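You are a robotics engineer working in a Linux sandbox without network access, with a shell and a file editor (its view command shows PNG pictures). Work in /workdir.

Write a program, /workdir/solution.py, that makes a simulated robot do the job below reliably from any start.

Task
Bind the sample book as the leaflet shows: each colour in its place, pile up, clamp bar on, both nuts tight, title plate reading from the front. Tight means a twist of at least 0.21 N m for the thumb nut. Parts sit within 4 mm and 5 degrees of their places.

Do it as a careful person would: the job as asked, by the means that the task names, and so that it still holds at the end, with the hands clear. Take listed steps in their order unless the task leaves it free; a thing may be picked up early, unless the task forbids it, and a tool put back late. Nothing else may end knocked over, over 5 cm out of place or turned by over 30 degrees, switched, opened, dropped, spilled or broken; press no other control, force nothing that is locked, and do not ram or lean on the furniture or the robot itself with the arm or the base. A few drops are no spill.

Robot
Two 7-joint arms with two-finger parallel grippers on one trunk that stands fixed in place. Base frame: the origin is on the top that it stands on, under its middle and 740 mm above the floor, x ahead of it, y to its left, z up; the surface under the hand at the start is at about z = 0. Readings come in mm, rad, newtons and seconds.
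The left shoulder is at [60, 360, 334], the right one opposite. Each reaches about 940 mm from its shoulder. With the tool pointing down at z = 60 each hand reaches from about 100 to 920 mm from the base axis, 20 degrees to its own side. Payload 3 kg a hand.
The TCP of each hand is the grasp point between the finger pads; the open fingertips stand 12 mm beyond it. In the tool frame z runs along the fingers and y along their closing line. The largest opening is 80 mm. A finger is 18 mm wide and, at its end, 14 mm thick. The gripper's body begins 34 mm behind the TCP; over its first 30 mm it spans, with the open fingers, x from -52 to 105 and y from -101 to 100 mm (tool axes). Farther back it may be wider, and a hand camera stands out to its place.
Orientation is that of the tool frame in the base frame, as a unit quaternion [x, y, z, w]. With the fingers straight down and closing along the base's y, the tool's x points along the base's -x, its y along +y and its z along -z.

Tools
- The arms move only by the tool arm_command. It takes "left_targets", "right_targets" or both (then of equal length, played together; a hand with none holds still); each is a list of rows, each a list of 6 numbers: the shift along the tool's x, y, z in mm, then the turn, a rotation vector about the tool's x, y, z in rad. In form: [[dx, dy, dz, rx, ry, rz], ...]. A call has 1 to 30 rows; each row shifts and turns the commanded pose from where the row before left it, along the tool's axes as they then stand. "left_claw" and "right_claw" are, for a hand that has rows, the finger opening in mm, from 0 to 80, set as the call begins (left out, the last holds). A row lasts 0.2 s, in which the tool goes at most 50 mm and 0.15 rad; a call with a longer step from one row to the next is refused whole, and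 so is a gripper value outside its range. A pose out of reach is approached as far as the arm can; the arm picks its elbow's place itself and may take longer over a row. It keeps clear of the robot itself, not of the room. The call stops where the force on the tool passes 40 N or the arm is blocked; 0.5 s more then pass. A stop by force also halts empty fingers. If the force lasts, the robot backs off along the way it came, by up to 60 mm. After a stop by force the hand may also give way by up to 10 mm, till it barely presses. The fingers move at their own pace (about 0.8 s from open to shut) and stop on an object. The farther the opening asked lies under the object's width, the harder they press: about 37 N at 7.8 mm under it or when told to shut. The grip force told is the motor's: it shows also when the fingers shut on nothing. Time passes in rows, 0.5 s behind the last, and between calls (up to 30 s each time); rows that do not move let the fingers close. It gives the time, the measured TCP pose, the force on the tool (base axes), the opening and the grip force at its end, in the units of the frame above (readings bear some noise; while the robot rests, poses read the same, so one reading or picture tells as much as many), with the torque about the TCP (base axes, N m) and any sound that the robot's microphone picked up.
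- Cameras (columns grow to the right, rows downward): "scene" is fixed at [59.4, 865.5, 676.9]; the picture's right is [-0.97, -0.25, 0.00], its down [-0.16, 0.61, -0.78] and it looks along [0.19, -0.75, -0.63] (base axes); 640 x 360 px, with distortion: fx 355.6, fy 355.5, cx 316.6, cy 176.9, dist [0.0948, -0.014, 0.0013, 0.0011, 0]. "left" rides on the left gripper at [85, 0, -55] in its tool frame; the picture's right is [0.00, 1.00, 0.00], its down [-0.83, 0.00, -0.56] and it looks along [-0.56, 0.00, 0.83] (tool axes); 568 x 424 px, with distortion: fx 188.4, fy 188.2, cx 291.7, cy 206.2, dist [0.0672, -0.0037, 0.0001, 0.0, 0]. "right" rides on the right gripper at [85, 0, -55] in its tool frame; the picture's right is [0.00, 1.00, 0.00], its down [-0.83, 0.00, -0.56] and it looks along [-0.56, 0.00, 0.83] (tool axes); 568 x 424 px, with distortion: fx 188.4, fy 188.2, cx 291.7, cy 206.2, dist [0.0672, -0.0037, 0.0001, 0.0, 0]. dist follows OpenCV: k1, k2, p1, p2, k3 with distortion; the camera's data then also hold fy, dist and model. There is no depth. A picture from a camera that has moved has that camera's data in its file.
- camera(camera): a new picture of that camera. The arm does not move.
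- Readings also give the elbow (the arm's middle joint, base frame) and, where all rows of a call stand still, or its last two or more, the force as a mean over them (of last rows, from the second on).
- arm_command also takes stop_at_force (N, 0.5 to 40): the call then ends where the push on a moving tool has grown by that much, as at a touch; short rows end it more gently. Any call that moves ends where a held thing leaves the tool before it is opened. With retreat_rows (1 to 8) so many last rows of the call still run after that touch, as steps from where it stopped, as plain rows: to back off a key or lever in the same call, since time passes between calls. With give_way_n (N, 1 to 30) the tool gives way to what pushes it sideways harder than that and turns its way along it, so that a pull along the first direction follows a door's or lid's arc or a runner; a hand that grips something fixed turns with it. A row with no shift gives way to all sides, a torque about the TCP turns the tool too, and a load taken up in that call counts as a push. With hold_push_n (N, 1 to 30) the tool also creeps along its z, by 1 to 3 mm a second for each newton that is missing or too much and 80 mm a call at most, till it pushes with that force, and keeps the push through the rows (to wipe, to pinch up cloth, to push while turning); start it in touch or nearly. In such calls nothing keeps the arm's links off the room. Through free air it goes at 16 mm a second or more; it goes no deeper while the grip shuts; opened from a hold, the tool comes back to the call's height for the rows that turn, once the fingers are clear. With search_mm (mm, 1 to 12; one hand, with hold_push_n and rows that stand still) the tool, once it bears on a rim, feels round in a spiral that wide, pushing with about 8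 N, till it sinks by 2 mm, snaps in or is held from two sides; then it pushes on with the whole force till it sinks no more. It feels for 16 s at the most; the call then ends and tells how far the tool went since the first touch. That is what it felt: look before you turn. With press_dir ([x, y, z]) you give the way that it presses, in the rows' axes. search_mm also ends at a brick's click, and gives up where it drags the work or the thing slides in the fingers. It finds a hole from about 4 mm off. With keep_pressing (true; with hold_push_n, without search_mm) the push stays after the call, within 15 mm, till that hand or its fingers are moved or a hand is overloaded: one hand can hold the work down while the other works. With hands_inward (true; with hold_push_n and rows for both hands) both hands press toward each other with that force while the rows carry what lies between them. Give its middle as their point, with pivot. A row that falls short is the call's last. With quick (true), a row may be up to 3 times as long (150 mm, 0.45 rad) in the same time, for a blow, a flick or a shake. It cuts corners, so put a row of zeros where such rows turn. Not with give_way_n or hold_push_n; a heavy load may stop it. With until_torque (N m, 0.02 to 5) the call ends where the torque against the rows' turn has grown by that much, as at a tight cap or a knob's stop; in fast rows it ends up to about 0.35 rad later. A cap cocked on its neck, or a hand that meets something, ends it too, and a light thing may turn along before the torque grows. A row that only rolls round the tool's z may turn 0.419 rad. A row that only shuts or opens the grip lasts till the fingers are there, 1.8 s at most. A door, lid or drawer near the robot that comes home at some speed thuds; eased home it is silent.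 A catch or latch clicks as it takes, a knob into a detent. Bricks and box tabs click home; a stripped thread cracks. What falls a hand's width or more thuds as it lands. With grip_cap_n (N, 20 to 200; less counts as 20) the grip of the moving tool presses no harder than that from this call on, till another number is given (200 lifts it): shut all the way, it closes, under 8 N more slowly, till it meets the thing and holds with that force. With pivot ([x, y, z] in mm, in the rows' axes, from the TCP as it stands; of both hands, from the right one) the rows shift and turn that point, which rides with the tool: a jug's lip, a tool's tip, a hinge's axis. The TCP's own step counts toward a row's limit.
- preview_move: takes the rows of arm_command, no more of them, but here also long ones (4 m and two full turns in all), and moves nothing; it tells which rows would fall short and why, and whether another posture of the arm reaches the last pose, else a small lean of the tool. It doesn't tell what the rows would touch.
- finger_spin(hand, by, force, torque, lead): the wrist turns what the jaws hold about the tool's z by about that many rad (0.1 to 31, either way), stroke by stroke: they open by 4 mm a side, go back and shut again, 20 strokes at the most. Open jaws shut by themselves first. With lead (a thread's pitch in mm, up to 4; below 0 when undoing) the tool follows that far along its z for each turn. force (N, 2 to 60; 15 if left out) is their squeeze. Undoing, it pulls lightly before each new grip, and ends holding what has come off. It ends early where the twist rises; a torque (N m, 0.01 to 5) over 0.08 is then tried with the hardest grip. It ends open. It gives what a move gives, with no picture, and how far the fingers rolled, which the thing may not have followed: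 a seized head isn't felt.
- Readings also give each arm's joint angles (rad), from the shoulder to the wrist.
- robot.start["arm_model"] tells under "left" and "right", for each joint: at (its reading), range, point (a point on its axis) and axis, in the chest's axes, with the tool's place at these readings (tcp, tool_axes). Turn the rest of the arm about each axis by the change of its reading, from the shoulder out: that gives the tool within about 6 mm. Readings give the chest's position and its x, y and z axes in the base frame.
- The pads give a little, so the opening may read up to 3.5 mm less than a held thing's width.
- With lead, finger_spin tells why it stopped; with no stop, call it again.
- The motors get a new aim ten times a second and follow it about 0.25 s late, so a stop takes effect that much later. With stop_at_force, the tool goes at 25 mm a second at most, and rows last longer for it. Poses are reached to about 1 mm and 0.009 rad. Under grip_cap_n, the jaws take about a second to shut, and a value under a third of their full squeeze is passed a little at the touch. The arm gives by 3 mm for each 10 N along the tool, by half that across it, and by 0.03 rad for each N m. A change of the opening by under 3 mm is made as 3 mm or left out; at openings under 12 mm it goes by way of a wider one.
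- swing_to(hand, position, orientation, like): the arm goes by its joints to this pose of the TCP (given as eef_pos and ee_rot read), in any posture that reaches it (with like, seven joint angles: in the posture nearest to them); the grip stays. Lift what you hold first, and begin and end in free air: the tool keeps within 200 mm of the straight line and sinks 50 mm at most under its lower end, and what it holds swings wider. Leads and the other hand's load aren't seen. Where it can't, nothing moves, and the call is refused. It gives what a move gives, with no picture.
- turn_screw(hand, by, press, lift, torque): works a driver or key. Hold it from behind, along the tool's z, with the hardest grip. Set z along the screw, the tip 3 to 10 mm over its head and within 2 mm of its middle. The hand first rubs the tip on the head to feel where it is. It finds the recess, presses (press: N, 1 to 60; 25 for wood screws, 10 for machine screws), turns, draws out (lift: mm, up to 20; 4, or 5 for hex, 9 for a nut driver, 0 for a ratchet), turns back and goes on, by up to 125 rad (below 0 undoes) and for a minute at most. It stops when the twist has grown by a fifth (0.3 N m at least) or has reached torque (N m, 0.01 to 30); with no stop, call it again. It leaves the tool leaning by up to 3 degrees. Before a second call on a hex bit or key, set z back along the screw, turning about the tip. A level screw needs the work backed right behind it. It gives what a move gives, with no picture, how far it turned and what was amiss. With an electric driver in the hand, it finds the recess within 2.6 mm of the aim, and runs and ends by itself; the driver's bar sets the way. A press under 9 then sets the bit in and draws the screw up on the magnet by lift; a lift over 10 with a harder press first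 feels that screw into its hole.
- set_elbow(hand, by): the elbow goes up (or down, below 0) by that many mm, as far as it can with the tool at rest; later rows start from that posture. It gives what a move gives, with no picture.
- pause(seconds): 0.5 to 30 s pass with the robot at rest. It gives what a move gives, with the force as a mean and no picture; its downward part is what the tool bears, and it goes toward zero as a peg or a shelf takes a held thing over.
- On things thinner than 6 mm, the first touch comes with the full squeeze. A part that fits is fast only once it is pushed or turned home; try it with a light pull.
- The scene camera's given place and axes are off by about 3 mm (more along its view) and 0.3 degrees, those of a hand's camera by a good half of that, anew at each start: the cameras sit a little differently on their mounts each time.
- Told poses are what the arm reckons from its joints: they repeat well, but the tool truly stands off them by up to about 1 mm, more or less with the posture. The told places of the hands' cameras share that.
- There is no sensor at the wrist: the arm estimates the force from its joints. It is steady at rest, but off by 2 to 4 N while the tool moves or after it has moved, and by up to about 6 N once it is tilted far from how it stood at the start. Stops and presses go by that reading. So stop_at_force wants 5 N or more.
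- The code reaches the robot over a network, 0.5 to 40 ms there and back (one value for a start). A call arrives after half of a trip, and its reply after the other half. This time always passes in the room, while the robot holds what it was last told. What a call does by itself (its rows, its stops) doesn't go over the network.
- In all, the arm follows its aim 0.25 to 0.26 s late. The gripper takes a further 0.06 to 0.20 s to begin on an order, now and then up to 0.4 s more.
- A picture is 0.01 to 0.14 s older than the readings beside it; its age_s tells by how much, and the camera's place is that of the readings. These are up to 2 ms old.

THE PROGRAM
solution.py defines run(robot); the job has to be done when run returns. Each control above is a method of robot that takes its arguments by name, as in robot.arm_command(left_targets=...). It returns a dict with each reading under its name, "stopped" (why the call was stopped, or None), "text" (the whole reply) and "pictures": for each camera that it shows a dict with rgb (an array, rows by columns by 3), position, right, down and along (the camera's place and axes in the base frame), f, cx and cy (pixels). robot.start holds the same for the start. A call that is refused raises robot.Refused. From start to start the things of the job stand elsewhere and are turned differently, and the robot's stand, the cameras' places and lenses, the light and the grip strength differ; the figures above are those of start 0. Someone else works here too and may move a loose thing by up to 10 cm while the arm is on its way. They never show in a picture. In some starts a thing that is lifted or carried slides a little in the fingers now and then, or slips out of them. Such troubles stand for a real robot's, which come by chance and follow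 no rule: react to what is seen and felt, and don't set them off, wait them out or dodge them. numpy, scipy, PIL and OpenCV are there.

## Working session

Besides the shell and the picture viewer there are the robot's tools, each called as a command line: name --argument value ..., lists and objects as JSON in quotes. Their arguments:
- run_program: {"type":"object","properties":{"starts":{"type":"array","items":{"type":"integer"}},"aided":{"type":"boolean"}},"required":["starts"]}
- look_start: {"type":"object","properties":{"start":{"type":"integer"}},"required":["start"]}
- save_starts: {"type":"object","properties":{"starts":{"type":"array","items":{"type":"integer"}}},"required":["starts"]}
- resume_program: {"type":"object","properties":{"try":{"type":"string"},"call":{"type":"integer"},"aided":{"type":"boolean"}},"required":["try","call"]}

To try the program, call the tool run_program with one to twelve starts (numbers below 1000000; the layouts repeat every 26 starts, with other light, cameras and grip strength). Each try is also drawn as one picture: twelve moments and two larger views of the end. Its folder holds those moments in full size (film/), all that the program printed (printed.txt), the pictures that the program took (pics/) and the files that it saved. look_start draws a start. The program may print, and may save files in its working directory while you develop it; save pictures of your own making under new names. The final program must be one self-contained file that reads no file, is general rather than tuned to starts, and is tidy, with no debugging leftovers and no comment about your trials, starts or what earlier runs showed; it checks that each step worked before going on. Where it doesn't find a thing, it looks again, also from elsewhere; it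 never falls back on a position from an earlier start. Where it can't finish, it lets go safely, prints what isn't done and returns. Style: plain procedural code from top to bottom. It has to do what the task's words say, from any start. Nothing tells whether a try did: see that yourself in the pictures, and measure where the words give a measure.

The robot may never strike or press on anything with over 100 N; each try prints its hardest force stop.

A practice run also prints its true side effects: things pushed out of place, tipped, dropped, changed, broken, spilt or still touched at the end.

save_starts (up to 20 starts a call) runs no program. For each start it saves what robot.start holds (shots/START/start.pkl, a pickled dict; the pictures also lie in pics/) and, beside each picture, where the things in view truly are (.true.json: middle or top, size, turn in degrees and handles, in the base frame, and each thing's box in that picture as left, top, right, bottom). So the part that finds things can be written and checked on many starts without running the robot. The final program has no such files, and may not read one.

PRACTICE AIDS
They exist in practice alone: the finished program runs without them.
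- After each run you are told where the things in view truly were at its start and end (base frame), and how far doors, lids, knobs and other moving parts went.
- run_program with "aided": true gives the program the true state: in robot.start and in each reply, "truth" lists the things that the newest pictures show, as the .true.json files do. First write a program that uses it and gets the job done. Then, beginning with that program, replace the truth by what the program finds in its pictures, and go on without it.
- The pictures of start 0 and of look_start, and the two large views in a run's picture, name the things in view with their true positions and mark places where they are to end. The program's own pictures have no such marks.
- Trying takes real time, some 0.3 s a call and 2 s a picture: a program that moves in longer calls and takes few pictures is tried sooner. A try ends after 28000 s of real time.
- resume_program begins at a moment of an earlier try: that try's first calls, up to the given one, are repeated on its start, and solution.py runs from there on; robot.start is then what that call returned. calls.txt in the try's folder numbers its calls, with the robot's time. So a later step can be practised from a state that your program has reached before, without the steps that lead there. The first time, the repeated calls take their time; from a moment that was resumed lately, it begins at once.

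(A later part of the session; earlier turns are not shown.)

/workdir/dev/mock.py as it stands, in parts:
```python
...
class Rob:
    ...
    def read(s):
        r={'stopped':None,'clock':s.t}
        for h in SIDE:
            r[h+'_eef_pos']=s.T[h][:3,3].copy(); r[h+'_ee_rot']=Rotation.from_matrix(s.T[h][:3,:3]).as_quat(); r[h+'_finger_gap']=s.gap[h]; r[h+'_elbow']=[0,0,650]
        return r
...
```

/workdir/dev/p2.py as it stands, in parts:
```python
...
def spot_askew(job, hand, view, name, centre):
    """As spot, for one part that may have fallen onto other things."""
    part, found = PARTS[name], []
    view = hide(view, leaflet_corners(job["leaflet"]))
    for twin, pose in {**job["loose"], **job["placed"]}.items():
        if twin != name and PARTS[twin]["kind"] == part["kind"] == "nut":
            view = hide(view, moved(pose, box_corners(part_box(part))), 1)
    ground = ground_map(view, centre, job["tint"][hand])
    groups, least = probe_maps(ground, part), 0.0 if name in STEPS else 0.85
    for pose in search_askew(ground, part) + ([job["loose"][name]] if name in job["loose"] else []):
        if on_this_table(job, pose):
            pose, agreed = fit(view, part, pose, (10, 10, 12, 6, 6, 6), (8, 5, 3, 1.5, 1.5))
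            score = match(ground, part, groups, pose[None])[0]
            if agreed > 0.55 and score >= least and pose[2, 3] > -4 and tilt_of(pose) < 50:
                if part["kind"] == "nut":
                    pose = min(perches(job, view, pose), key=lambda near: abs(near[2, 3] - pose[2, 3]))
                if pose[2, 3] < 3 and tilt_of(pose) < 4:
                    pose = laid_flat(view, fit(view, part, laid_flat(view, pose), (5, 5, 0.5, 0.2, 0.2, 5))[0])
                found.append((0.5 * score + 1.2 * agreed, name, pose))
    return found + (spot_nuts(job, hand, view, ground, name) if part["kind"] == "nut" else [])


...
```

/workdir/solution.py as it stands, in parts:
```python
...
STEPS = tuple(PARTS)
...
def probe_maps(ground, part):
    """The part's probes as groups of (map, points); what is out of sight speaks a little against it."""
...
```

```bash
cd /workdir; sed -n 400,780p dev/p2.py
```

```text
    views = []
    for stops in (SURVEY, SECOND_SURVEY):
        views += tour(job, stops)
        job["tint"] = {hand: table_tint([view for seer, view in views if seer == hand]) for hand in SIDE}
        trust, board = max((find_board(job, hand, view) for hand, view in views), key=lambda finding: finding[0])
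        job["leaflet"] = find_leaflet([view for _, view in views], board)
        if trust > SURE["board"] and job["leaflet"] is not None:
            break
    else:
        return False
    job["board"], job["table"] = board, board[:2, 3].copy()
    for hand in ("right", "left"):
        park(job, other(hand))
        above, turned = to_polar(hand, tool_pose((*job["table"], 190), 0)), []
        for turn in (60, -30, -120):
            if travel(job, hand, from_polar(hand, (*above[:3], turn * SIDE[hand], 0))):
                turned.append(look(job, hand))
        if len(turned) < 2:
            return False
        job["mount"][hand], job["board"] = calibrate(turned, job["board"])
    survey(job, [(hand, dict(view, pose=view["told"] @ job["mount"][hand])) for hand, view in views], STEPS)
    return True


def see(job, hand, name, centre):
    """Take a picture and enter what it shows. False if the named part is not among that."""
    view = look(job, hand)
    findings = spot(job, hand, view, wanted(job), centre)
    if name not in record(job, [finding for finding in findings if finding[0] > 1.55]):
        findings += spot(job, hand, view, lies_of(name)[1:], centre)
        for lie in lies_of(name):
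            findings += spot_askew(job, hand, view, lie, centre) if PARTS[lie]["kind"] != "edge" else []
        if name not in record(job, findings):
            return False
    if PARTS[name]["kind"] == "plate":
        both_ways = [by_title(view, job["loose"][name] @ frame(yaw=turn)) for turn in (0, 180)]
        job["loose"][name] = max(both_ways, key=lambda pose: lettering(view, pose))
    return True


def look_for(job, name):
    """Look for a part that is not where it was: from above its last place, over the board, then all over the table.
    False if it is not found, or is found lying another way."""
    for last in (job["loose"].pop(lie_now(job, name), job["board"]), job["board"]):
        hand = "left" if last[1, 3] > 0 else "right"
        park(job, other(hand))
        radius, bearing = to_polar(hand, last)[:2]
        for turn, height in ((0, 190), (-90, 190), (70, 200), (-160, 290)):
            polar = (np.clip(radius, 360, 520), bearing, height + max(360 - radius, 0) / 3, turn * SIDE[hand], 15)
            if travel(job, hand, from_polar(hand, polar)) and (see(job, hand, name, last[:2, 3]) or lie_now(job, name)):
                return name in job["loose"]
    views = []
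    for stops in (SURVEY, SECOND_SURVEY):
        views += tour(job, stops)
        survey(job, views, wanted(job) + lies_of(name)[1:])
        if lie_now(job, name):
            break
    return name in job["loose"]


# ---------------------------------------------------------------- choosing a grip

def grip_pose(part, along, turn, lean):
    """The tool's pose in a part's frame, with the fingertips just above its underside."""
    tips = {"plate": 5.0, "edge": 13.0}.get(part["kind"], 2.0)
    return tool_pose((along, 0, tips + 12 * np.cos(np.radians(lean)) + 9 * abs(np.sin(np.radians(lean)))), turn, lean)


def nut_grip(pose, turn, lean):
    """The tool's pose in a nut's frame, over the middle of its head however it lies."""
    x, y, z = moved(pose, NUT_HEAD)
    floor = pose[2, 3] - resting_nut(0, 0, 0, 0, tilt_of(pose))[2, 3]
    height = max(z + 5, floor + grip_pose(PARTS["first nut"], 0, 0, lean)[2, 3])
    return inverse(pose) @ tool_pose((x, y, height), yaw_of(pose) + turn, lean)


def tilt_left(grip):
    """How far a part in this grip is still tipped when the hand leans as far as it may over the table."""
    lean = wrap(np.degrees(np.arctan2(grip[2, 0], -grip[2, 2])), -170)
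    return np.clip(lean, min(LEANS), max(LEANS)) - lean


def seat_for(job, name, hand, grip):
    """The pose in which this hand, with this grip, can set the part in its place; None if it cannot."""
    if name not in STEPS:
        return None
    part, balls = PARTS[name], obstacles(job, name)
    if part["kind"] == "nut":
        upright = tilt_of(grip) > 176 and job["loose"][name][2, 3] < 2      # only on the table is that told for sure
        return place_of(job, name) @ frame(yaw=-yaw_of(grip)) if upright else None
    for turn in (0, 180) if part["kind"] == "bar" else (0,):
        seat = place_of(job, name) @ frame(yaw=turn)
        poses = [frame(z=2) @ seat @ grip, frame(z=95 - seat[2, 3]) @ seat @ grip, viewing_pose(job, seat @ grip, seat)]
        if all(in_reach(hand, pose, -5) and clearance(job, hand, pose, part["size"][1] + 8, balls) > 0.3 for pose in poses):
            return seat
    return None


def viewing_pose(job, tool, seat):
    """The tool, turned as it will be at the seat, over the board where its camera sees all four edges."""
    pose = frame(z=98 - seat[2, 3]) @ tool
    camera = moved(pose, [85, 0, -55])
    ahead = pose[:3, :3] @ [-0.56, 0, 0.83]
    aim = camera + ahead * (camera[2] - BOARD_TOP) / -ahead[2]
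    return frame(*(job["board"][:2, 3] - aim[:2])) @ pose


def strain(hand, tool):
    """A small cost for a far reach or a much turned wrist."""
    radius, _, _, turn, _ = to_polar(hand, tool)
    return max(radius - 450, 0) / 250 + abs(turn) / 250


def grips_in_reach(name, pose):
    """All the grips of a part at pose that an arm can reach, the best first: (cost, hand, grip)."""
    part = PARTS[name]
    if part["kind"] == "nut":
        turns = range(0, 360, 15 if abs(pose[2, 2]) > 0.99 else 180)
        ways = [(abs(lean) / 8, nut_grip(pose, turn, lean)) for turn in turns for lean in LEANS]
        ways = [(cost + abs(tilt_left(grip)) / 2, grip) for cost, grip in ways]
    else:
        end = part["size"][0] / 2 - 11
        ways = [(abs(lean) / 8 + 3 * abs(along / end), grip_pose(part, along, turn, lean)) for turn, lean, along
                in itertools.product((0, 180), LEANS[:-2], [*np.linspace(-end, end, 9), -end - 7, end + 7])]
    options = [(cost + strain(hand, pose @ grip), hand, grip) for hand in SIDE for cost, grip in ways
               if in_reach(hand, pose @ grip) and in_reach(hand, pose @ grip @ frame(z=-BACK_OFF))]
    return sorted(options, key=lambda option: option[0])


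def grips(job, name, pose):
    """Ways to take a part that lies at pose, the best first: (hand, grip, finger gap, None)."""
    width, balls, options = PARTS[name]["size"][1], obstacles(job, name), grips_in_reach(name, pose)
    for spare, room in ((20, 5), (12, 3), (7, 1.2)):
        for cost, hand, grip in options:
            if (cost < 2 or spare < 20) and all(
                    clearance(job, hand, pose @ grip @ frame(z=-back), width + spare, balls) > room for back in (0, 25, BACK_OFF)):
                yield hand, grip, width + spare, None


def elbow_room(job, name, pose, balls):
    """How easy it is to take a part at pose: the room that its six freest grips leave, below nought if they are blocked."""
    rooms = [min(clearance(job, hand, pose @ grip, PARTS[name]["size"][1] + 12, balls), 8) - cost / 2
             for cost, hand, grip in grips_in_reach(name, pose)]
    return np.mean(sorted(rooms + [-99] * 6)[-6:])


def shoved(part, pose, contact, way, distance):
    """The poses, 5 mm apart, through which a part slides when a fingertip pushes its contact point along the way."""
    drag = (0.4 * np.hypot(*part["size"][:2])) ** 2
    arm, way, poses = np.array([-contact[1], contact[0]]), pose[:2, :2] @ way[:2], []
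    for _ in range(distance // 5):
        slide = np.linalg.solve(np.eye(2) + np.outer(arm, arm) / drag, 5 * way @ pose[:2, :2])
        pose = pose @ frame(*slide, 0, np.degrees(arm @ slide / drag))
        poses.append(pose)
    return poses


def fingertip_poses(job, pose, contact, inward):
    """How the shut fingers, or one of the open ones, can stand beside a point of a part's side:
    (hand, tool in the part's frame, finger gap), the best first."""
    options, balls = [], obstacles(job)
    for hand, turn, lean, finger in itertools.product(SIDE, range(0, 360, 30), (0, 15, 30, 40, -12, -22), (0, 1, -1)):
        ahead, aside = np.abs(inward @ frame(yaw=turn)[:3, :2])
        tip = contact - inward * (ahead * (9 + abs(lean) / 5) + aside * (7.5 if finger else 14.5) + 6) + [0, 0, 3 + abs(lean) / 7]
        touch, gap = tool_pose(tip, turn, lean) @ frame(0, 47 * finger, -12), 80 * abs(finger)
        if all(in_reach(hand, tool) and clearance(job, hand, tool, gap, balls) > 3
               for tool in (pose @ touch @ frame(z=-back) for back in (0, 25, BACK_OFF))):
            options.append((abs(lean) / 15 + (turn % 90 > 0) + gap / 30 + strain(hand, pose @ touch), hand, touch, gap))
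    return [option[1:] for option in sorted(options, key=lambda option: option[0])]


def push_points(part):
    """Where a part can be pushed: the point of its side, the way into it, and the slants that a push may have."""
    half = np.array(part["size"]) / 2
    if part["kind"] == "nut":
        return [(-half[0] * inward, inward, (0,)) for inward in ring(1, 18)]
    return [(np.eye(3)[1 - axis] * share * (half[1 - axis] - 12) - np.eye(3)[axis] * sign * half[axis], np.eye(3)[axis] * sign, (0, 28, -28))
            for axis, sign, share in itertools.product((0, 1), (1, -1), (0, 1, -1)) if share == 0 or half[1 - axis] > 20]


def shoves(job, name, pose):
    """Ways to push a part out of a tight spot, the most helpful first: (hand, tool in the part's frame, finger gap, stroke)."""
    part, balls, options = PARTS[name], obstacles(job, name), []
    slim, box = np.column_stack([balls[:, :3], balls[:, 3].clip(0, 85)]), [(*part_box(part)[:4], 3, 40)]
    room = min(distance_to_boxes(pose, box, slim) - 1, 3)
    for contact, inward, slants in push_points(part):
        stances = fingertip_poses(job, pose, contact, inward)
        for slant, distance in itertools.product(slants, (25, 50, 80)):
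            stroke = moved(frame(yaw=slant), inward) * (distance + 6)
            path = shoved(part, pose, contact, stroke / (distance + 6), distance)
            if (any(distance_to_boxes(each, box, slim) < room for each in path) or path[-1][0, 3] < min(pose[0, 3], 120)
                    or (np.abs(path[-1][:2, 3] - job["table"]) > (340, 540)).any()):
                continue
            able = list(itertools.islice(((hand, touch, gap, stroke) for hand, touch, gap in stances if all(
                in_reach(hand, tool) and clearance(job, hand, tool, gap, balls) > 3 for tool in
                (pose @ frame(*stroke * far) @ touch @ frame(z=-back) for far in (1, 0.5) for back in (0, BACK_OFF)))), 3))
            if able:
                ease = elbow_room(job, name, path[-1], balls) + elbow_room(job, name, path[len(path) * 2 // 3], balls)
                options.append((distance / 80 + abs(slant) / 14 + able[0][2] / 40 - ease, able))
    for _, able in sorted(options, key=lambda option: option[0]):
        yield from able


def rests(part, grip):
    """How a held part may be set on the table: a nut as near upright as the grip allows, a part on edge tipped to fall."""
    if part["kind"] == "nut":
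        rest = resting_nut(0, 0, 0, yaw_of(grip), tilt_left(grip)) @ frame(yaw=-yaw_of(grip))
        tips = moved(rest @ grip, lattice((-9, 9), (0,), (12,)))[:, 2].min()
        return [frame(z=max(3 - tips, 0)) @ rest]
    return [nudge([0, 0, 3, roll, 0, 0]) for roll in (27, -27) if part["kind"] == "edge"] + [frame()]


def free_spots(job, name, hand, grip):
    """Poses on the bare table, the nearest first, where this hand can lay the part down and then take it well."""
    part, balls = PARTS[name], obstacles(job, name)
    here = tool_now(job, hand) @ inverse(grip)
    spots = [moved(frame(*SHOULDER[hand][:2], 0, bearing), [radius, 0, 0])
             for radius in range(330, 600, 35) for bearing in range(-75, 76, 6)]
    spots.sort(key=lambda point: np.linalg.norm(point[:2] - here[:2, 3]))
    level = grip_pose(part, 0, yaw_of(grip), 0)
    for rest, (x, y, _) in itertools.product(rests(part, grip), spots):
        for turn in (0, 45, -45, 90, -90) if abs(y - job["table"][1]) < 500 else ():
            pose = frame(x, y, 0, yaw_of(tool_now(job, hand)) - yaw_of(grip) + turn)
            if distance_to_boxes(pose, [(*part_box(part)[:5], 90)], balls) > 28 and all(
                    in_reach(hand, tool, -10) and clearance(job, hand, tool, 80, balls) > 6
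                    for each in (rest @ grip, level) for tool in (pose @ each, pose @ each @ frame(z=-BACK_OFF))):
                if part["kind"] == "nut" or name not in STEPS or any(
                        seat_for(job, name, *plan[:2]) is not None for plan in itertools.islice(grips(job, name, pose), 10)):
                    yield pose @ rest


# ---------------------------------------------------------------- taking and laying down

def holds(job, hand, name):
    """Whether the fingers stand as far apart as this part is wide; a nut may be held any way round."""
    width = PARTS[name]["size"][1]
    return (8 if PARTS[name]["kind"] == "nut" else width - 4) < gap_now(job, hand) < width + 3


def reach_for(job, name, hemmed_in):
    """Bring a hand to where a grip of the part begins. Grips that can go straight to the seat come first,
    then any grip, then a shove; none is tried more than twice. Returns that plan, or None."""
    pose = job["loose"][name]
    direct = (plan for plan in grips(job, name, pose) if seat_for(job, name, *plan[:2]) is not None)
    choices = [direct, grips(job, name, pose), shoves(job, name, pose)]
    for plans in choices[::-1] if hemmed_in else choices:
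        fresh = (plan for plan in plans if sum(close_by(pose @ plan[1], tool) for tool in job["tried"]) < 2)
        for hand, grip, gap, stroke in itertools.islice(fresh, 25):
            park(job, other(hand))
            onward = [pose @ grip] + ([] if stroke is None else [pose @ frame(*stroke) @ grip])
            if travel(job, hand, pose @ grip @ frame(z=-BACK_OFF), then=onward):
                job["tried"].append(pose @ grip)
                return hand, grip, gap, stroke
    return None


def turned_like(name, pose, planned):
    """The pose of a part that looks the same when turned, nearest to the planned one."""
    if PARTS[name]["kind"] == "nut" and pose[:3, 2] @ planned[:3, 2] > 0.96:
        return frame(*moved(pose, NUT_MIDDLE) - moved(planned, NUT_MIDDLE)) @ planned
    if PARTS[name]["kind"] == "bar" or name not in STEPS:
        return pose @ frame(yaw=180 * round(wrap(yaw_of(planned) - yaw_of(pose)) / 180))
    return pose


def in_place(job, name, pose):
    """Whether a part at this pose is in its place. For a nut it is enough to be on its post."""
    if name not in STEPS:
        return False
    off = inverse(place_of(job, name)) @ turned_like(name, pose, place_of(job, name))
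    if PARTS[name]["kind"] == "nut":
        return np.linalg.norm(off[:3, 3]) < 10
    return np.linalg.norm(off[:3, 3]) < (3 if PARTS[name]["kind"] == "plate" else 4.5) and tilt_of(off) < 3.5 and abs(yaw_of(off)) < 4


def upside_down(job, hand, tool, gap):
    """Pinch a nut near its top before the tool goes down to grip it: is the thin collar there?"""
    move(job, hand, [tool @ frame(z=-8.5)], 4, stop_at_force=7)
    set_fingers(job, hand, 0)
    collar = 8 < gap_now(job, hand) < 18
    set_fingers(job, hand, gap)
    return collar


def take(job, name):
    """Pick a loose part up. Returns the hand and its grip, or None if that failed."""
    misses_in_a_row = 0
    while job["reading"]["clock"] < job["deadline"] and not in_place(job, name, job["loose"][name]):
        planned = job["loose"][name]
        plan = reach_for(job, name, misses_in_a_row >= 2)
        if plan is None:
            job["tried"] = []
            for hand in SIDE:
                park(job, hand)
            look_for(job, name)
            return None
        hand, grip, gap, stroke = plan
        if not see(job, hand, name, planned[:2, 3]):
            if not look_for(job, name):
                return None
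            park(job, other(hand))
            if np.linalg.norm((job["loose"][name] - planned)[:3, 3]) > 5 or not travel(job, hand, planned @ grip @ frame(z=-BACK_OFF)):
                continue
        job["loose"][name] = pose = turned_like(name, job["loose"][name], planned)
        change, tool = inverse(planned) @ pose, pose @ grip
        if (np.linalg.norm(change[:3, 3]) > 8 or abs(yaw_of(change)) > 6 or tilt_of(change) > 8 or in_place(job, name, pose)
                or clearance(job, hand, tool, gap, obstacles(job, name)) < 0.5):
            continue
        set_fingers(job, hand, gap)
        arrived = move(job, hand, [tool @ frame(z=-BACK_OFF), tool @ frame(z=-28)], 20, stop_at_force=12) and settle(job, hand, tool @ frame(z=-22))
        if (arrived and stroke is None and PARTS[name]["kind"] == "nut" and seat_for(job, name, hand, grip) is not None
                and upside_down(job, hand, tool, gap)):
            job["loose"][name] = resting_nut(*pose[:3, 3], 0, 180)
            let_go(job, hand, gap)
            continue
        arrived = arrived and move(job, hand, [tool], 4, stop_at_force=7)
        if arrived and stroke is None:
            set_fingers(job, hand, 0)
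            if holds(job, hand, name):
                return lift(job, hand, name, pose)
        elif arrived:
            move(job, hand, [pose @ frame(*stroke) @ grip], 5, stop_at_force=12)
            shift(job, hand, -5 * pose[:3, :3] @ stroke / np.linalg.norm(stroke), 5)
        let_go(job, hand, gap)
        misses_in_a_row = misses_in_a_row + 1 if stroke is None else 0
        if not see(job, hand, name, pose[:2, 3]) and not look_for(job, name):
            return None
    return None


def lift(job, hand, name, pose):
    """Lift a gripped part from its pose, straight up if it lies on other things.
    Returns the hand and its grip, or None if the part fell."""
    tool = tool_now(job, hand)
    on_top = moved(pose, [0, 0, PARTS[name]["size"][2] / 2])[2] > 14
    move(job, hand, [frame(z=4) @ tool, frame(z=85) @ tool if on_top else tool @ frame(z=-BACK_OFF)], 15)
    if holds(job, hand, name):
        return hand, inverse(pose) @ tool
    look_below(job, hand, name)
    return None


def look_below(job, hand, name):
    """Open a hand that has lost its part, and look for that below it."""
    job["loose"][name] = frame(*tool_now(job, hand)[:2, 3])
    let_go(job, hand, 80)
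    look_for(job, name)


def let_go(job, hand, gap):
    """Open the fingers to the gap, draw back along them, and open wide."""
    set_fingers(job, hand, gap)
    move(job, hand, [tool_now(job, hand) @ frame(z=-BACK_OFF)], 15)
    set_fingers(job, hand, 80)


def lay_down(job, hand, name, grip):
    """Lay a held part on the bare table, or back where it came from, and see how it lies.
    One that is held on edge is set down tipped, and eased on over."""
    for pose in [*itertools.islice(free_spots(job, name, hand, grip), 12), job["loose"][name]]:
        if travel(job, hand, pose @ grip @ frame(z=-BACK_OFF), (PARTS[name], inverse(grip)), [pose @ grip], name):
            move(job, hand, [frame(z=20) @ pose @ grip], 15)
            move(job, hand, [frame(z=-2) @ pose @ grip], 3, stop_at_force=6)
        if pose is job["loose"][name] or tool_now(job, hand)[2, 3] < (pose @ grip)[2, 3] + 10 or not holds(job, hand, name):
            break
    job["loose"][name] = pose = tool_now(job, hand) @ inverse(grip)
    if PARTS[name]["kind"] == "edge":
        set_fingers(job, hand, PARTS[name]["size"][1] + 5)
        shift(job, hand, (*45 * pose[:2, 2], 8), 3, stop_at_force=8)
    let_go(job, hand, PARTS[name]["size"][1] + 14)
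    if not see(job, hand, name, pose[:2, 3]):
        look_for(job, name)


def hand_over(job, hand, name, grip):
    """Pass a part that is held face down to the other hand, which takes it from the opposite side.
    Returns the hand that holds it then, the name of its lie in that hand, and the grip."""
    part, taker, face_up = PARTS[name], other(hand), lies_of(name)[0]
    height, turn = part["size"][2], 180 * round(yaw_of(grip) / 180)
    pose = tool_pose((380, 0, 300), -90 * SIDE[hand], -90) @ inverse(tool_pose((0, 0, height / 2), turn))
    new_grip = grip_pose(PARTS[face_up], grip[0, 3] - np.copysign(28, grip[0, 3]), turn, 0)
```

```bash
cd /workdir; sed -n 780,1092p dev/p2.py; ls runs/040_start131; cat runs/040_start131/printed.txt | tail
```

```text
    new_grip = grip_pose(PARTS[face_up], grip[0, 3] - np.copysign(28, grip[0, 3]), turn, 0)
    tools = {hand: pose @ grip, taker: pose @ nudge([0, 0, height, 180, 0, 0]) @ new_grip}
    ways = {each: [tool_pose((380, 290 * side, 260), -90 * side), tool_pose((380, 160 * side, 260), -90 * side, -45),
                   tools[each] @ frame(z=-BACK_OFF), tools[each]] for each, side in SIDE.items()}
    passed = False
    if (travel(job, hand, ways[hand][0], (part, inverse(grip)), ways[hand][1:], name)
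            and travel(job, taker, ways[taker][0], then=ways[taker][1:])):
        if (move(job, hand, ways[hand][1:], 30) and holds(job, hand, name) and move(job, taker, ways[taker][1:3], 30)
                and move(job, taker, ways[taker][3:], 5, stop_at_force=8)):
            set_fingers(job, taker, 0)
            passed = holds(job, taker, name)
        set_fingers(job, hand if passed else taker, 80)
        for each in (hand, taker) if passed else (taker, hand):
            nearest = np.argmin([np.linalg.norm(tool - tool_now(job, each)) for tool in ways[each][:3]])
            move(job, each, ways[each][nearest::-1], 30)
    park(job, hand if passed else taker)
    if not passed:
        return hand, name, grip
    job["loose"][face_up] = job["loose"].pop(name)
    return taker, face_up, new_grip


def turn_up(job, name):
    """Take a part that lies face down or stands on its edge, and lay it down another way up."""
    hand, grip = take(job, name) or (None, None)
    if hand is None:
        return
    if PARTS[name]["kind"] != "edge" and tilt_of(grip) > 163:       # a slanting grip leaves no room for other fingers
        hand, name, grip = hand_over(job, hand, name, grip)
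    if holds(job, hand, name):
        lay_down(job, hand, name, grip)
    else:
        look_below(job, hand, name)


# ---------------------------------------------------------------- setting parts in their places

def fit_board(job, view, guess, judge=min):
    """Bring the board's pose up to date from a view over it and a guess. False if its edges do not agree."""
    level = frame(*guess[:2, 3], 0, yaw_of(guess))
    for name in job["placed"]:
        view = hide(view, moved(level @ frame(*PARTS[name]["place"]), box_corners(part_box(PARTS[name]))), 2)
    board, agreed = fit(view, BOARD, level, (5, 5, 1.5, 0.12, 0.12, 3), judge=judge)
    if agreed < 0.7:
        return False
    job["board"] = board
    job["placed"] = {name: place_of(job, name) for name in job["placed"]}
    return True


def board_views(job, hand):
    """Views of the board from one side after another with an empty hand; each brings its pose up to date."""
    for yaw, height in ((0, 165), (-70, 165), (40, 165), (-30, 260)):
        if travel(job, hand, tool_pose((*job["board"][:2, 3], height), yaw * SIDE[hand])):
            view = look(job, hand)
            found = find_board(job, hand, view)[1]
            if any(fit_board(job, view, guess) for guess in (job["board"], found, found @ frame(-8), found @ frame(8))):
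                yield view


def fit_held(view, name, grip):
    """The pose of a held part, which may have slid or tipped in the fingers; None if it cannot be made out."""
    part, best = PARTS[name], (None, 0.5)
    spread, enough = ((1.5, 1.5, 3, 1, 1, 1), 0.6) if part["kind"] == "nut" else ((4, 1.5, 3, 0.5, 4, 1.5), 0.8)
    slips = lattice((0, 4, -4), (0, 4, 8), (0, 6, -6, 13, -13, 22, -22))
    for slide, sag, tip in slips[np.argsort(np.abs(slips) @ [1.5, 1, 1])]:
        guess = frame(z=-sag) @ view["tool"] @ nudge([slide, 0, 0, 0, tip, 0]) @ inverse(grip)
        pose, agreed = fit_closely(view, part, guess, spread)
        slid = np.linalg.norm(moved(pose, grip[:3, 3]) - view["tool"][:3, 3])
        best = max(best, (pose, agreed - 0.015 * slid), key=lambda entry: entry[1])
        if best[1] > enough:
            break
    return best[0]


def line_up(job, hand, name, grip):
    """Carry a part over the board and measure both in one picture. Returns the true grip and the seat, or None."""
    part = PARTS[name]
    seat = seat_for(job, name, hand, grip)
    if seat is None or not travel(job, hand, viewing_pose(job, seat @ grip, seat), (part, inverse(grip)), without=name):
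        return None
    view = look(job, hand)
    pose = fit_held(view, name, grip) if holds(job, hand, name) else None
    if pose is None or not fit_board(job, hide(view, moved(pose, box_corners(part_box(part))), 4), job["board"], max):
        return None         # the part may hide or shade the board's ends, so the sides alone will do
    if part["kind"] == "nut":
        pose = view["tool"] @ frame(*moved(inverse(view["tool"]), pose[:3, 3])) @ nudge([0, 0, 0, 0, 180, 0])
    grip = inverse(pose) @ view["tool"]
    seat = seat_for(job, name, hand, grip)
    return None if seat is None else (grip, seat)


def sink(job, hand, goal, depth, pace, force):
    """Go down to so many mm above a pose, or till something is in the way. Returns the height left."""
    move(job, hand, [frame(z=depth) @ goal], pace, stop_at_force=force)
    return (tool_now(job, hand) - goal)[2, 3]


TRIES = np.vstack([np.zeros((1, 3)), ring(1.4, 6)[[3, 0, 4, 1, 2, 5]], ring(2.7, 12)[[6, 0, 7, 1, 5, 11, 8, 2, 4, 10, 3, 9]]])


def feel_in(job, hand, name, grip, seat, top, through, turns=(0,)):
    """Dip a held part toward its seat at one spot after another, from above the height top, till it gets below
    the height through. Where it goes in part of the way, the further turns are tried. Returns the tool's goal, or None."""
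    for x, y, _ in TRIES:
        for turn in turns:
            aim = frame(x, y) @ seat @ frame(yaw=turn) @ grip
            if not settle(job, hand, frame(z=top + 5) @ aim) or not holds(job, hand, name):
                return None
            height = sink(job, hand, aim, through - 4, 2, 6)
            if height < through:
                return aim
            shift(job, hand, (0, 0, top + 5 - height), 5)
            if turn == 0 and height > top - 1.1:
                break
    return None


def thread_on(job, hand, name, grip, seat):
    """Lower a swatch or the bar over its posts. False if its holes did not find them."""
    tips = [job["board"][2, 3] + tip - seat[2, 3] for tip in sorted({tip for _, tip in POSTS})]
    aim = feel_in(job, hand, name, grip, seat, tips[1], tips[0] - 4)
    if aim is None:
        return False
    if any(sink(job, hand, aim, -2, 4, force) < 7 for force in (7, 12, 16)):
        return True
    move(job, hand, [frame(z=tips[1] + 5) @ aim], 5)
    return False


def set_on_post(job, hand, name, grip, seat):
    """Set a nut over the tip of its post, down to where the thread begins."""
    tip = job["board"][2, 3] + POST_TOP - seat[2, 3]
    return feel_in(job, hand, name, grip, seat, tip, tip - 4) is not None


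def set_in_pocket(job, hand, name, grip, seat):
    """Feel how high the plate stands on the pocket's rim, then find where it sinks in."""
    beside = frame(4) @ seat @ grip
    if not (move(job, hand, [frame(z=25) @ beside], 20) and settle(job, hand, frame(z=12) @ beside)):
        return False
    rim = sink(job, hand, beside, -1, 2, 6)
    shift(job, hand, (0, 0, 5), 5)
    if feel_in(job, hand, name, grip, seat, rim, rim - 3, (0, 1, -1)) is not None:
        return True
    shift(job, hand, (0, 0, 70))
    return False


def put_in(job, hand, name, grip):
    """Set a held part in its place. Returns its pose there, still in the fingers; or None, with the hand empty."""
    lower = {"nut": set_on_post, "plate": set_in_pocket}.get(PARTS[name]["kind"], thread_on)
    needs_new_grip = seat_for(job, name, hand, grip) is None
    for _ in range(3):
        lined = line_up(job, hand, name, grip)
        if lined is None:
            break
        grip, seat = lined
        if move(job, hand, [frame(z=92 - seat[2, 3]) @ seat @ grip], 25) and lower(job, hand, name, grip, seat):
            return tool_now(job, hand) @ inverse(grip)
        if not holds(job, hand, name):
            break
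    if not holds(job, hand, name):
        look_below(job, hand, name)
        return None
    lay_down(job, hand, name, grip)
    if not needs_new_grip:
        park(job, other(hand))
        next(board_views(job, hand), None)
    return None


def sits(job, hand, name):
    """Look, if need be from several sides, whether a part lies in its place."""
    for view in board_views(job, hand):
        pose, agreed = fit_closely(view, PARTS[name], place_of(job, name), (3, 3, 1, 1, 1, 2))
        if agreed > 0.55 and in_place(job, name, pose):
            return True
    return False


# ---------------------------------------------------------------- tightening

WOUND_BACK = {"left": 30, "right": 95}      # the wrist's turn where a stroke begins
FREE_RUN = 4.6 * 360                        # a nut takes more turning than this to reach the bar


def twist_now(job, hand):
    return job["reading"][hand + "_ft_torque"][2]


def stroke_start(hand, nut, above=0):
    """The tool round a nut on its post, with the wrist wound back."""
    return from_polar(hand, (*to_polar(hand, nut)[:2], BAR_SEAT + 30 + above, WOUND_BACK[hand], 0))


def stroke_so_far(job, hand):
    return WOUND_BACK[hand] - to_polar(hand, tool_now(job, hand))[3]


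def come_round(job, name):
    """Bring open fingers down round a nut that is on its post. Returns the hand, or None."""
    for hand in SIDE:
        park(job, other(hand))
        if travel(job, hand, stroke_start(hand, place_of(job, name), 40)):
            set_fingers(job, hand, 44)
            if shift(job, hand, (0, 0, -40), 5, stop_at_force=7):
                return hand
            let_go(job, hand, 44)
    return None


def draw_tight(job, hand, free):
    """Turn a nut on in small steps and read the twist, counted from free, which it reads while a nut runs freely.
    The readings are noisy, so they must pass the mark by more the fewer they are. A weak grip gives its most
    twist as it climbs from the flats of the head, which forces the fingers apart; that counts without a margin."""
    twists, gaps = [], []
    for _ in range(26):
        command(job, hand, [[0, 0, 0, 0, 0, 0.04]])
        twists.append(twist_now(job, hand) - free)
        gaps.append(gap_now(job, hand))
        if any(np.mean(twists[-count:]) > TIGHT + 0.2 / np.sqrt(count) for count in range(3, len(twists) + 1)):
            return True
        lowest = np.argmin(gaps)
        if gaps[-1] > gaps[lowest] + 1.3 and len(twists) > lowest + 4 and np.convolve(twists[lowest:], np.ones(4) / 4, "valid").max() > TIGHT:
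            return True
        if len(twists) > 6 and np.ptp(gaps) < 0.4 and np.mean(twists[-4:]) < 0.1:
            break
    return False


def tighten(job, hand, name, pose):
    """Run a nut down its thread, stroke by stroke, till it takes the twist. The hand bears down as it turns,
    so that the board stays put. False if the twist never came or the nut was not there."""
    start, free, most = stroke_start(hand, pose), [], job["turned"] + 11 * 360
    press, ease = [[0, 0, 2, 0, 0, 0]] * 2, [[0, 0, -4, 0, 0, 0]]
    while job["turned"] < most:
        set_fingers(job, hand, 40)
        command(job, hand, [[0, 0, 0, 0, 0, np.radians(stroke_so_far(job, hand)) / -12]] * 12)
        if not settle(job, hand, start) or np.linalg.norm((tool_now(job, hand) - start)[:2, 3]) > 1.5:
            return False
        set_fingers(job, hand, 0)
        if not holds(job, hand, name):
            return False
        if command(job, hand, press + [[0, 0, 0, 0, 0, 0.2]] * 12 + ease, until_torque=0.25):
            free.append(twist_now(job, hand))
        elif job["turned"] > FREE_RUN:
            command(job, hand, [[0, 0, (tool_now(job, hand) - start)[2, 3] / 2 + 2, 0, 0, 0]] * 2)
            tight = draw_tight(job, hand, np.median(free) if free else 0.05)
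            command(job, hand, ease)
            if tight:
                return True
        job["turned"] += max(stroke_so_far(job, hand), 40)
    return False


# ---------------------------------------------------------------- the job

def located(job, name):
    """Whether it is known where a part lies, whichever way up, after looking for it if need be."""
    if lie_now(job, name) is None:
        look_for(job, name)
    return lie_now(job, name) is not None


def fit_part(job, name):
    """Take one part, set it in its place and see that it is there, and tight if it is a nut."""
    nut = PARTS[name]["kind"] == "nut"
    job.update(deadline=job["reading"]["clock"] + PATIENCE, tried=[], turned=0)
    while job["reading"]["clock"] < job["deadline"] and located(job, name):
        if name not in job["loose"]:
            turn_up(job, lie_now(job, name))
            continue
        if not in_place(job, name, job["loose"][name]):
            job["turned"] = 0
            hand, grip = take(job, name) or (None, None)
            pose = hand and put_in(job, hand, name, grip)
        elif nut:
            hand = come_round(job, name)
            pose = hand and place_of(job, name)
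        else:
            return True
        if pose is None:
            continue
        job["loose"][name] = place_of(job, name)
        tight = nut and tighten(job, hand, name, pose)
        let_go(job, hand, PARTS[name]["size"][1] + 9)
        seen = sits(job, hand, name)
        if tight or seen and not nut:
            return True
        if seen:
            job["loose"][name] = place_of(job, name)
        elif not look_for(job, name) and lie_now(job, name) is None and not nut:
            job["faults"].append(name + " went in by touch, but is not seen in its place")
            return True
    return False


def run(robot):
    job = dict(robot=robot, reading=robot.start, mount={hand: np.eye(4) for hand in SIDE}, tint={},
               board=None, leaflet=None, table=None, loose={}, placed={}, faults=[], tried=[], turned=0, deadline=0)
    if not get_bearings(job):
        print("Not done: the board or the leaflet was not found, so nothing is bound.")
        return
    for name in STEPS:
        if not fit_part(job, name):
            break
        job["loose"].pop(name, None)
        job["placed"][name] = place_of(job, name)
    for hand in SIDE:
        park(job, hand)
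    faults = job["faults"] + [name + " is not in" for name in wanted(job)]
    print("Not done: " + "; ".join(faults) + "." if faults else "The sample book is bound.")
calls.txt
film
film.png
log.txt
pics
printed.txt
solution.py
9 [559.1 -378.8 32.4 y38.3 t7.9] 27.2 [-0.1, -0.1, 0.5] 
[([565.0, -383.0, 12.0], -142.0, 90)]
15 [555.5 -374.6 32.8 y38.3 t7.9] 27.2 [-0.8, 0.3, 1.1] 
[([561.0, -379.0, 12.0], -142.0, 90)]
21 [551.6 -369.4 32.1 y38.3 t7.9] 27.2 [0.3, -0.8, 2.1] 
[([558.0, -374.0, 12.0], -142.0, 90)]
27 [548.5 -364.9 33.1 y38.3 t7.9] 27.2 [-0.2, -0.7, 2.1] 
[([554.0, -370.0, 12.0], -142.0, 90)]
33 [544.0 -360.5 32.1 y38.3 t7.9] 27.2 [-0.7, -0.7, 1.8] 
[([550.0, -365.0, 12.0], -142.0, 90)]
```

```bash
cd /workdir; python3 - <<'E'
s=open('dev/p2.py').read()
s=s.replace("""    groups, least = probe_maps(ground, part), 0.0 if name in STEPS else 0.85
""","""    groups, (least, doubt) = probe_maps(ground, part), (0, 0) if name in STEPS else (0.85, 0.15)
""").replace("found.append((0.5 * score + 1.2 * agreed, name, pose))","found.append((0.5 * score + 1.2 * agreed - doubt, name, pose))")
open('dev/p2.py','w').write(s)
E
cat dev/build.py; python3 dev/build.py extra=x7.py; wc -l solution.py
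```

```text
import sys
a=dict(x.split('=',1) for x in sys.argv[1:] if '=' in x)
s=open('/workdir/dev/p1.py').read()+open('/workdir/dev/p2.py').read()
if 'final' not in sys.argv:
    if 'extra' in a: s+=open('/workdir/dev/'+a['extra']).read()
    d=open('/workdir/dev/dbg.py').read()
    if 'resume' in a:
        import base64
        d=d.replace("_pk.load(open(_RESUME, 'rb'))","_pk.loads(__import__('base64').b64decode(%r))"%base64.b64encode(open(a['resume'],'rb').read()))
    s+='\n_RESUME=%r\n_STOP=%r\n_DROP=%r\n'%(a.get('resume'),a.get('stop'),float(a.get('drop',0)))+d
compile(s,'s','exec')
open('/workdir/solution.py','w').write(s)
1857 solution.py
```

run_program --starts '[131,133,135,138]' --aided true

```text
start 131: the program ran to its end; ended at 430 s after 240 calls; force stops 0; side effects: none; picture: runs/041_start131/film.png
truly, at the start (base frame, mm): grey swatch middle [436.0, -66.0, 5.0], turned -88.0 degrees; brown swatch middle [395.0, 247.0, 5.0], turned -85.0 degrees; red swatch middle [423.0, 333.0, 5.0], turned -94.0 degrees; blue swatch middle [391.0, -211.0, 5.0], turned -86.0 degrees; beige swatch middle [557.0, -241.0, 5.0], turned 16.0 degrees; orange swatch middle [591.0, 460.0, 5.0], turned -47.0 degrees; green swatch middle [274.0, -78.0, 5.0], turned -112.0 degrees; yellow swatch middle [150.0, -157.0, 5.0], turned 118.0 degrees; clamp bar middle [385.0, 560.0, 5.0], turned -89.0 degrees; title plate middle [398.0, -356.0, 7.0], turned -50.0 degrees; thumb nut middle [311.0, 373.0, 8.0], turned 156.0 degrees; thumb nut middle [307.0, -309.0, 8.0], turned 15.0 degrees; leaflet middle [629.0, 85.0, 133.0], turned -90.0 degrees; sample board middle [340.0, 85.0, 39.0], turned -90.0 degrees
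truly, at the end (base frame, mm): grey swatch middle [436.0, -66.0, 5.0], turned -88.0 degrees; brown swatch middle [395.0, 247.0, 5.0], turned -85.0 degrees; red swatch middle [423.0, 333.0, 5.0], turned -94.0 degrees; blue swatch middle [391.0, -211.0, 5.0], turned -86.0 degrees; orange swatch middle [591.0, 460.0, 5.0], turned -47.0 degrees; green swatch middle [274.0, -78.0, 5.0], turned -112.0 degrees; clamp bar middle [489.0, 568.0, 5.0], turned -113.0 degrees; title plate middle [377.0, 444.0, 7.0], turned 0.0 degrees; thumb nut middle [307.0, -309.0, 8.0], turned 15.0 degrees; green packet middle [220.0, 898.0, 9.0], turned -93.0 degrees; pink tin middle [310.0, 898.0, 9.0], turned -90.0 degrees; blue packet middle [130.0, 898.0, 9.0], turned -88.0 degrees; kit box inner wall middle [240.0, 1002.0, 2.0], turned to -0.0 degrees (shut 90.0, open 0.0)
truly, parts that move: kit box inner wall turns from 90 (shut) to 0 (open) degrees: -0 at the start, -0 to -0 on the way, -0 at the end
title plate -> title plate
clamp bar -> clamp bar
black swatch -> black swatch

start 133: the program ran to its end; ended at 330 s after 196 calls; force stops 0; side effects: none; picture: runs/041_start133/film.png
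truly, at the start (base frame, mm): grey swatch middle [432.0, -171.0, 5.0], turned -82.0 degrees; brown swatch middle [417.0, 129.0, 5.0], turned -90.0 degrees; red swatch middle [427.0, 224.0, 5.0], turned -70.0 degrees; blue swatch middle [429.0, -356.0, 5.0], turned 4.0 degrees; beige swatch middle [202.0, -447.0, 5.0], turned -116.0 degrees; orange swatch middle [420.0, 414.0, 5.0], turned 31.0 degrees; green swatch middle [129.0, -65.0, 5.0], turned -113.0 degrees; purple swatch middle [152.0, 192.0, 5.0], turned -115.0 degrees; black swatch middle [271.0, 143.0, 5.0], turned -53.0 degrees; yellow swatch middle [250.0, -211.0, 5.0], turned 93.0 degrees; clamp bar middle [270.0, 419.0, 5.0], turned -140.0 degrees; title plate middle [372.0, -464.0, 7.0], turned 176.0 degrees; thumb nut middle [242.0, 308.0, 8.0], turned 144.0 degrees; thumb nut middle [286.0, -304.0, 8.0], turned 116.0 degrees; leaflet middle [629.0, -15.0, 133.0], turned -90.0 degrees; sample board middle [340.0, -15.0, 39.0], turned -90.0 degrees
truly, at the end (base frame, mm): grey swatch middle [432.0, -171.0, 5.0], turned -82.0 degrees; brown swatch middle [417.0, 129.0, 5.0], turned -90.0 degrees; red swatch middle [427.0, 224.0, 5.0], turned -70.0 degrees; blue swatch middle [429.0, -356.0, 5.0], turned 4.0 degrees; beige swatch middle [202.0, -447.0, 5.0], turned -116.0 degrees; orange swatch middle [420.0, 414.0, 5.0], turned 31.0 degrees; green swatch middle [129.0, -65.0, 5.0], turned -113.0 degrees; purple swatch middle [152.0, 192.0, 5.0], turned -115.0 degrees; black swatch middle [271.0, 143.0, 5.0], turned -53.0 degrees; yellow swatch middle [250.0, -211.0, 5.0], turned 93.0 degrees; clamp bar middle [629.0, 451.0, 5.0], turned 149.0 degrees; title plate middle [565.0, 332.0, 7.0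], turned 90.0 degrees; thumb nut middle [242.0, 308.0, 8.0], turned 144.0 degrees; thumb nut middle [286.0, -304.0, 8.0], turned 116.0 degrees; green packet middle [220.0, 798.0, 9.0], turned -93.0 degrees; pink tin middle [310.0, 798.0, 9.0], turned -90.0 degrees
title plate -> title plate
clamp bar -> clamp bar
yellow swatch -> yellow swatch

start 135: the program ran to its end; ended at 348 s after 258 calls; force stops 0; side effects: none; picture: runs/041_start135/film.png
truly, at the start (base frame, mm): grey swatch middle [381.0, -119.0, 5.0], turned -81.0 degrees; brown swatch middle [403.0, 205.0, 5.0], turned -95.0 degrees; red swatch middle [459.0, 302.0, 5.0], turned -86.0 degrees; blue swatch middle [339.0, -225.0, 5.0], turned -75.0 degrees; beige swatch middle [592.0, -255.0, 5.0], turned -107.0 degrees; orange swatch middle [376.0, 419.0, 5.0], turned -127.0 degrees; green swatch middle [214.0, -121.0, 5.0], turned -93.0 degrees; purple swatch middle [257.0, 375.0, 5.0], turned -166.0 degrees; black swatch middle [133.0, 184.0, 5.0], turned -158.0 degrees; yellow swatch middle [134.0, 14.0, 5.0], turned -46.0 degrees; clamp bar middle [380.0, 560.0, 5.0], turned -10.0 degrees; title plate middle [262.0, -374.0, 7.0], turned 179.0 degrees; thumb nut middle [337.0, 281.0, 8.0], turned 83.0 degrees; thumb nut middle [213.0, -283.0, 8.0], turned -163.0 degrees; leaflet middle [626.0, 33.0, 133.0], turned -90.0 degrees; sample board middle [340.0, 35.0, 39.0], turned -90.0 degrees
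truly, at the end (base frame, mm): grey swatch middle [381.0, -119.0, 5.0], turned -81.0 degrees; brown swatch middle [403.0, 205.0, 5.0], turned -95.0 degrees; red swatch middle [459.0, 302.0, 5.0], turned -86.0 degrees; blue swatch middle [339.0, -225.0, 5.0], turned -75.0 degrees; beige swatch middle [592.0, -255.0, 5.0], turned -107.0 degrees; orange swatch middle [377.0, 420.0, 5.0], turned -126.0 degrees; green swatch middle [214.0, -121.0, 5.0], turned -93.0 degrees; purple swatch middle [257.0, 375.0, 5.0], turned -166.0 degrees; black swatch middle [133.0, 184.0, 5.0], turned -158.0 degrees; yellow swatch middle [134.0, 14.0, 5.0], turned -46.0 degrees; clamp bar middle [572.0, 502.0, 5.0], turned 77.0 degrees; title plate middle [489.0, 427.0, 7.0], turned 90.0 degrees; thumb nut middle [337.0, 281.0, 8.0], turned 83.0 degrees; thumb nut middle [213.0, -283.0, 8.0], turned -163.0 degrees; pink tin middle [310.0, 848.0, 9.0], turned -90.0 degrees
title plate -> title plate
clamp bar -> clamp bar
yellow swatch -> yellow swatch

start 138: the program ran to its end; ended at 409 s after 217 calls; force stops 0; side effects: none; picture: runs/041_start138/film.png
truly, at the start (base frame, mm): grey swatch middle [414.0, 23.0, 5.0], turned -87.0 degrees; brown swatch middle [350.0, 342.0, 5.0], turned -96.0 degrees; red swatch middle [441.0, 428.0, 5.0], turned -89.0 degrees; blue swatch middle [342.0, -65.0, 5.0], turned 93.0 degrees; beige swatch middle [475.0, -218.0, 5.0], turned -7.0 degrees; orange swatch middle [536.0, 580.0, 5.0], turned 1.0 degrees; green swatch middle [165.0, -132.0, 5.0], turned 6.0 degrees; purple swatch middle [242.0, 496.0, 5.0], turned 12.0 degrees; black swatch middle [79.0, 231.0, 5.0], turned -153.0 degrees; yellow swatch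 middle [142.0, 62.0, 5.0], turned 77.0 degrees; clamp bar middle [333.0, 555.0, 5.0], turned -93.0 degrees; title plate middle [375.0, -324.0, 7.0], turned 7.0 degrees; thumb nut middle [243.0, 677.0, 8.0], turned 130.0 degrees; thumb nut middle [278.0, -247.0, 8.0], turned 164.0 degrees; leaflet middle [629.0, 185.0, 133.0], turned -90.0 degrees; sample board middle [340.0, 185.0, 39.0], turned -90.0 degrees
truly, at the end (base frame, mm): grey swatch middle [414.0, 23.0, 5.0], turned -87.0 degrees; brown swatch middle [350.0, 342.0, 5.0], turned -96.0 degrees; red swatch middle [441.0, 428.0, 5.0], turned -89.0 degrees; blue swatch middle [342.0, -65.0, 5.0], turned 93.0 degrees; orange swatch middle [536.0, 580.0, 5.0], turned 1.0 degrees; green swatch middle [165.0, -132.0, 5.0], turned 6.0 degrees; purple swatch middle [242.0, 496.0, 5.0], turned 12.0 degrees; black swatch middle [79.0, 231.0, 5.0], turned -153.0 degrees; yellow swatch middle [142.0, 62.0, 5.0], turned 77.0 degrees; clamp bar middle [413.0, 611.0, 5.0], turned -93.0 degrees; thumb nut middle [243.0, 677.0, 8.0], turned 130.0 degrees; green packet middle [220.0, 998.0, 9.0], turned -93.0 degrees; pink tin middle [310.0, 998.0, 9.0], turned -90.0 degrees
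title plate -> title plate
clamp bar -> clamp bar
blue swatch -> blue swatch
```

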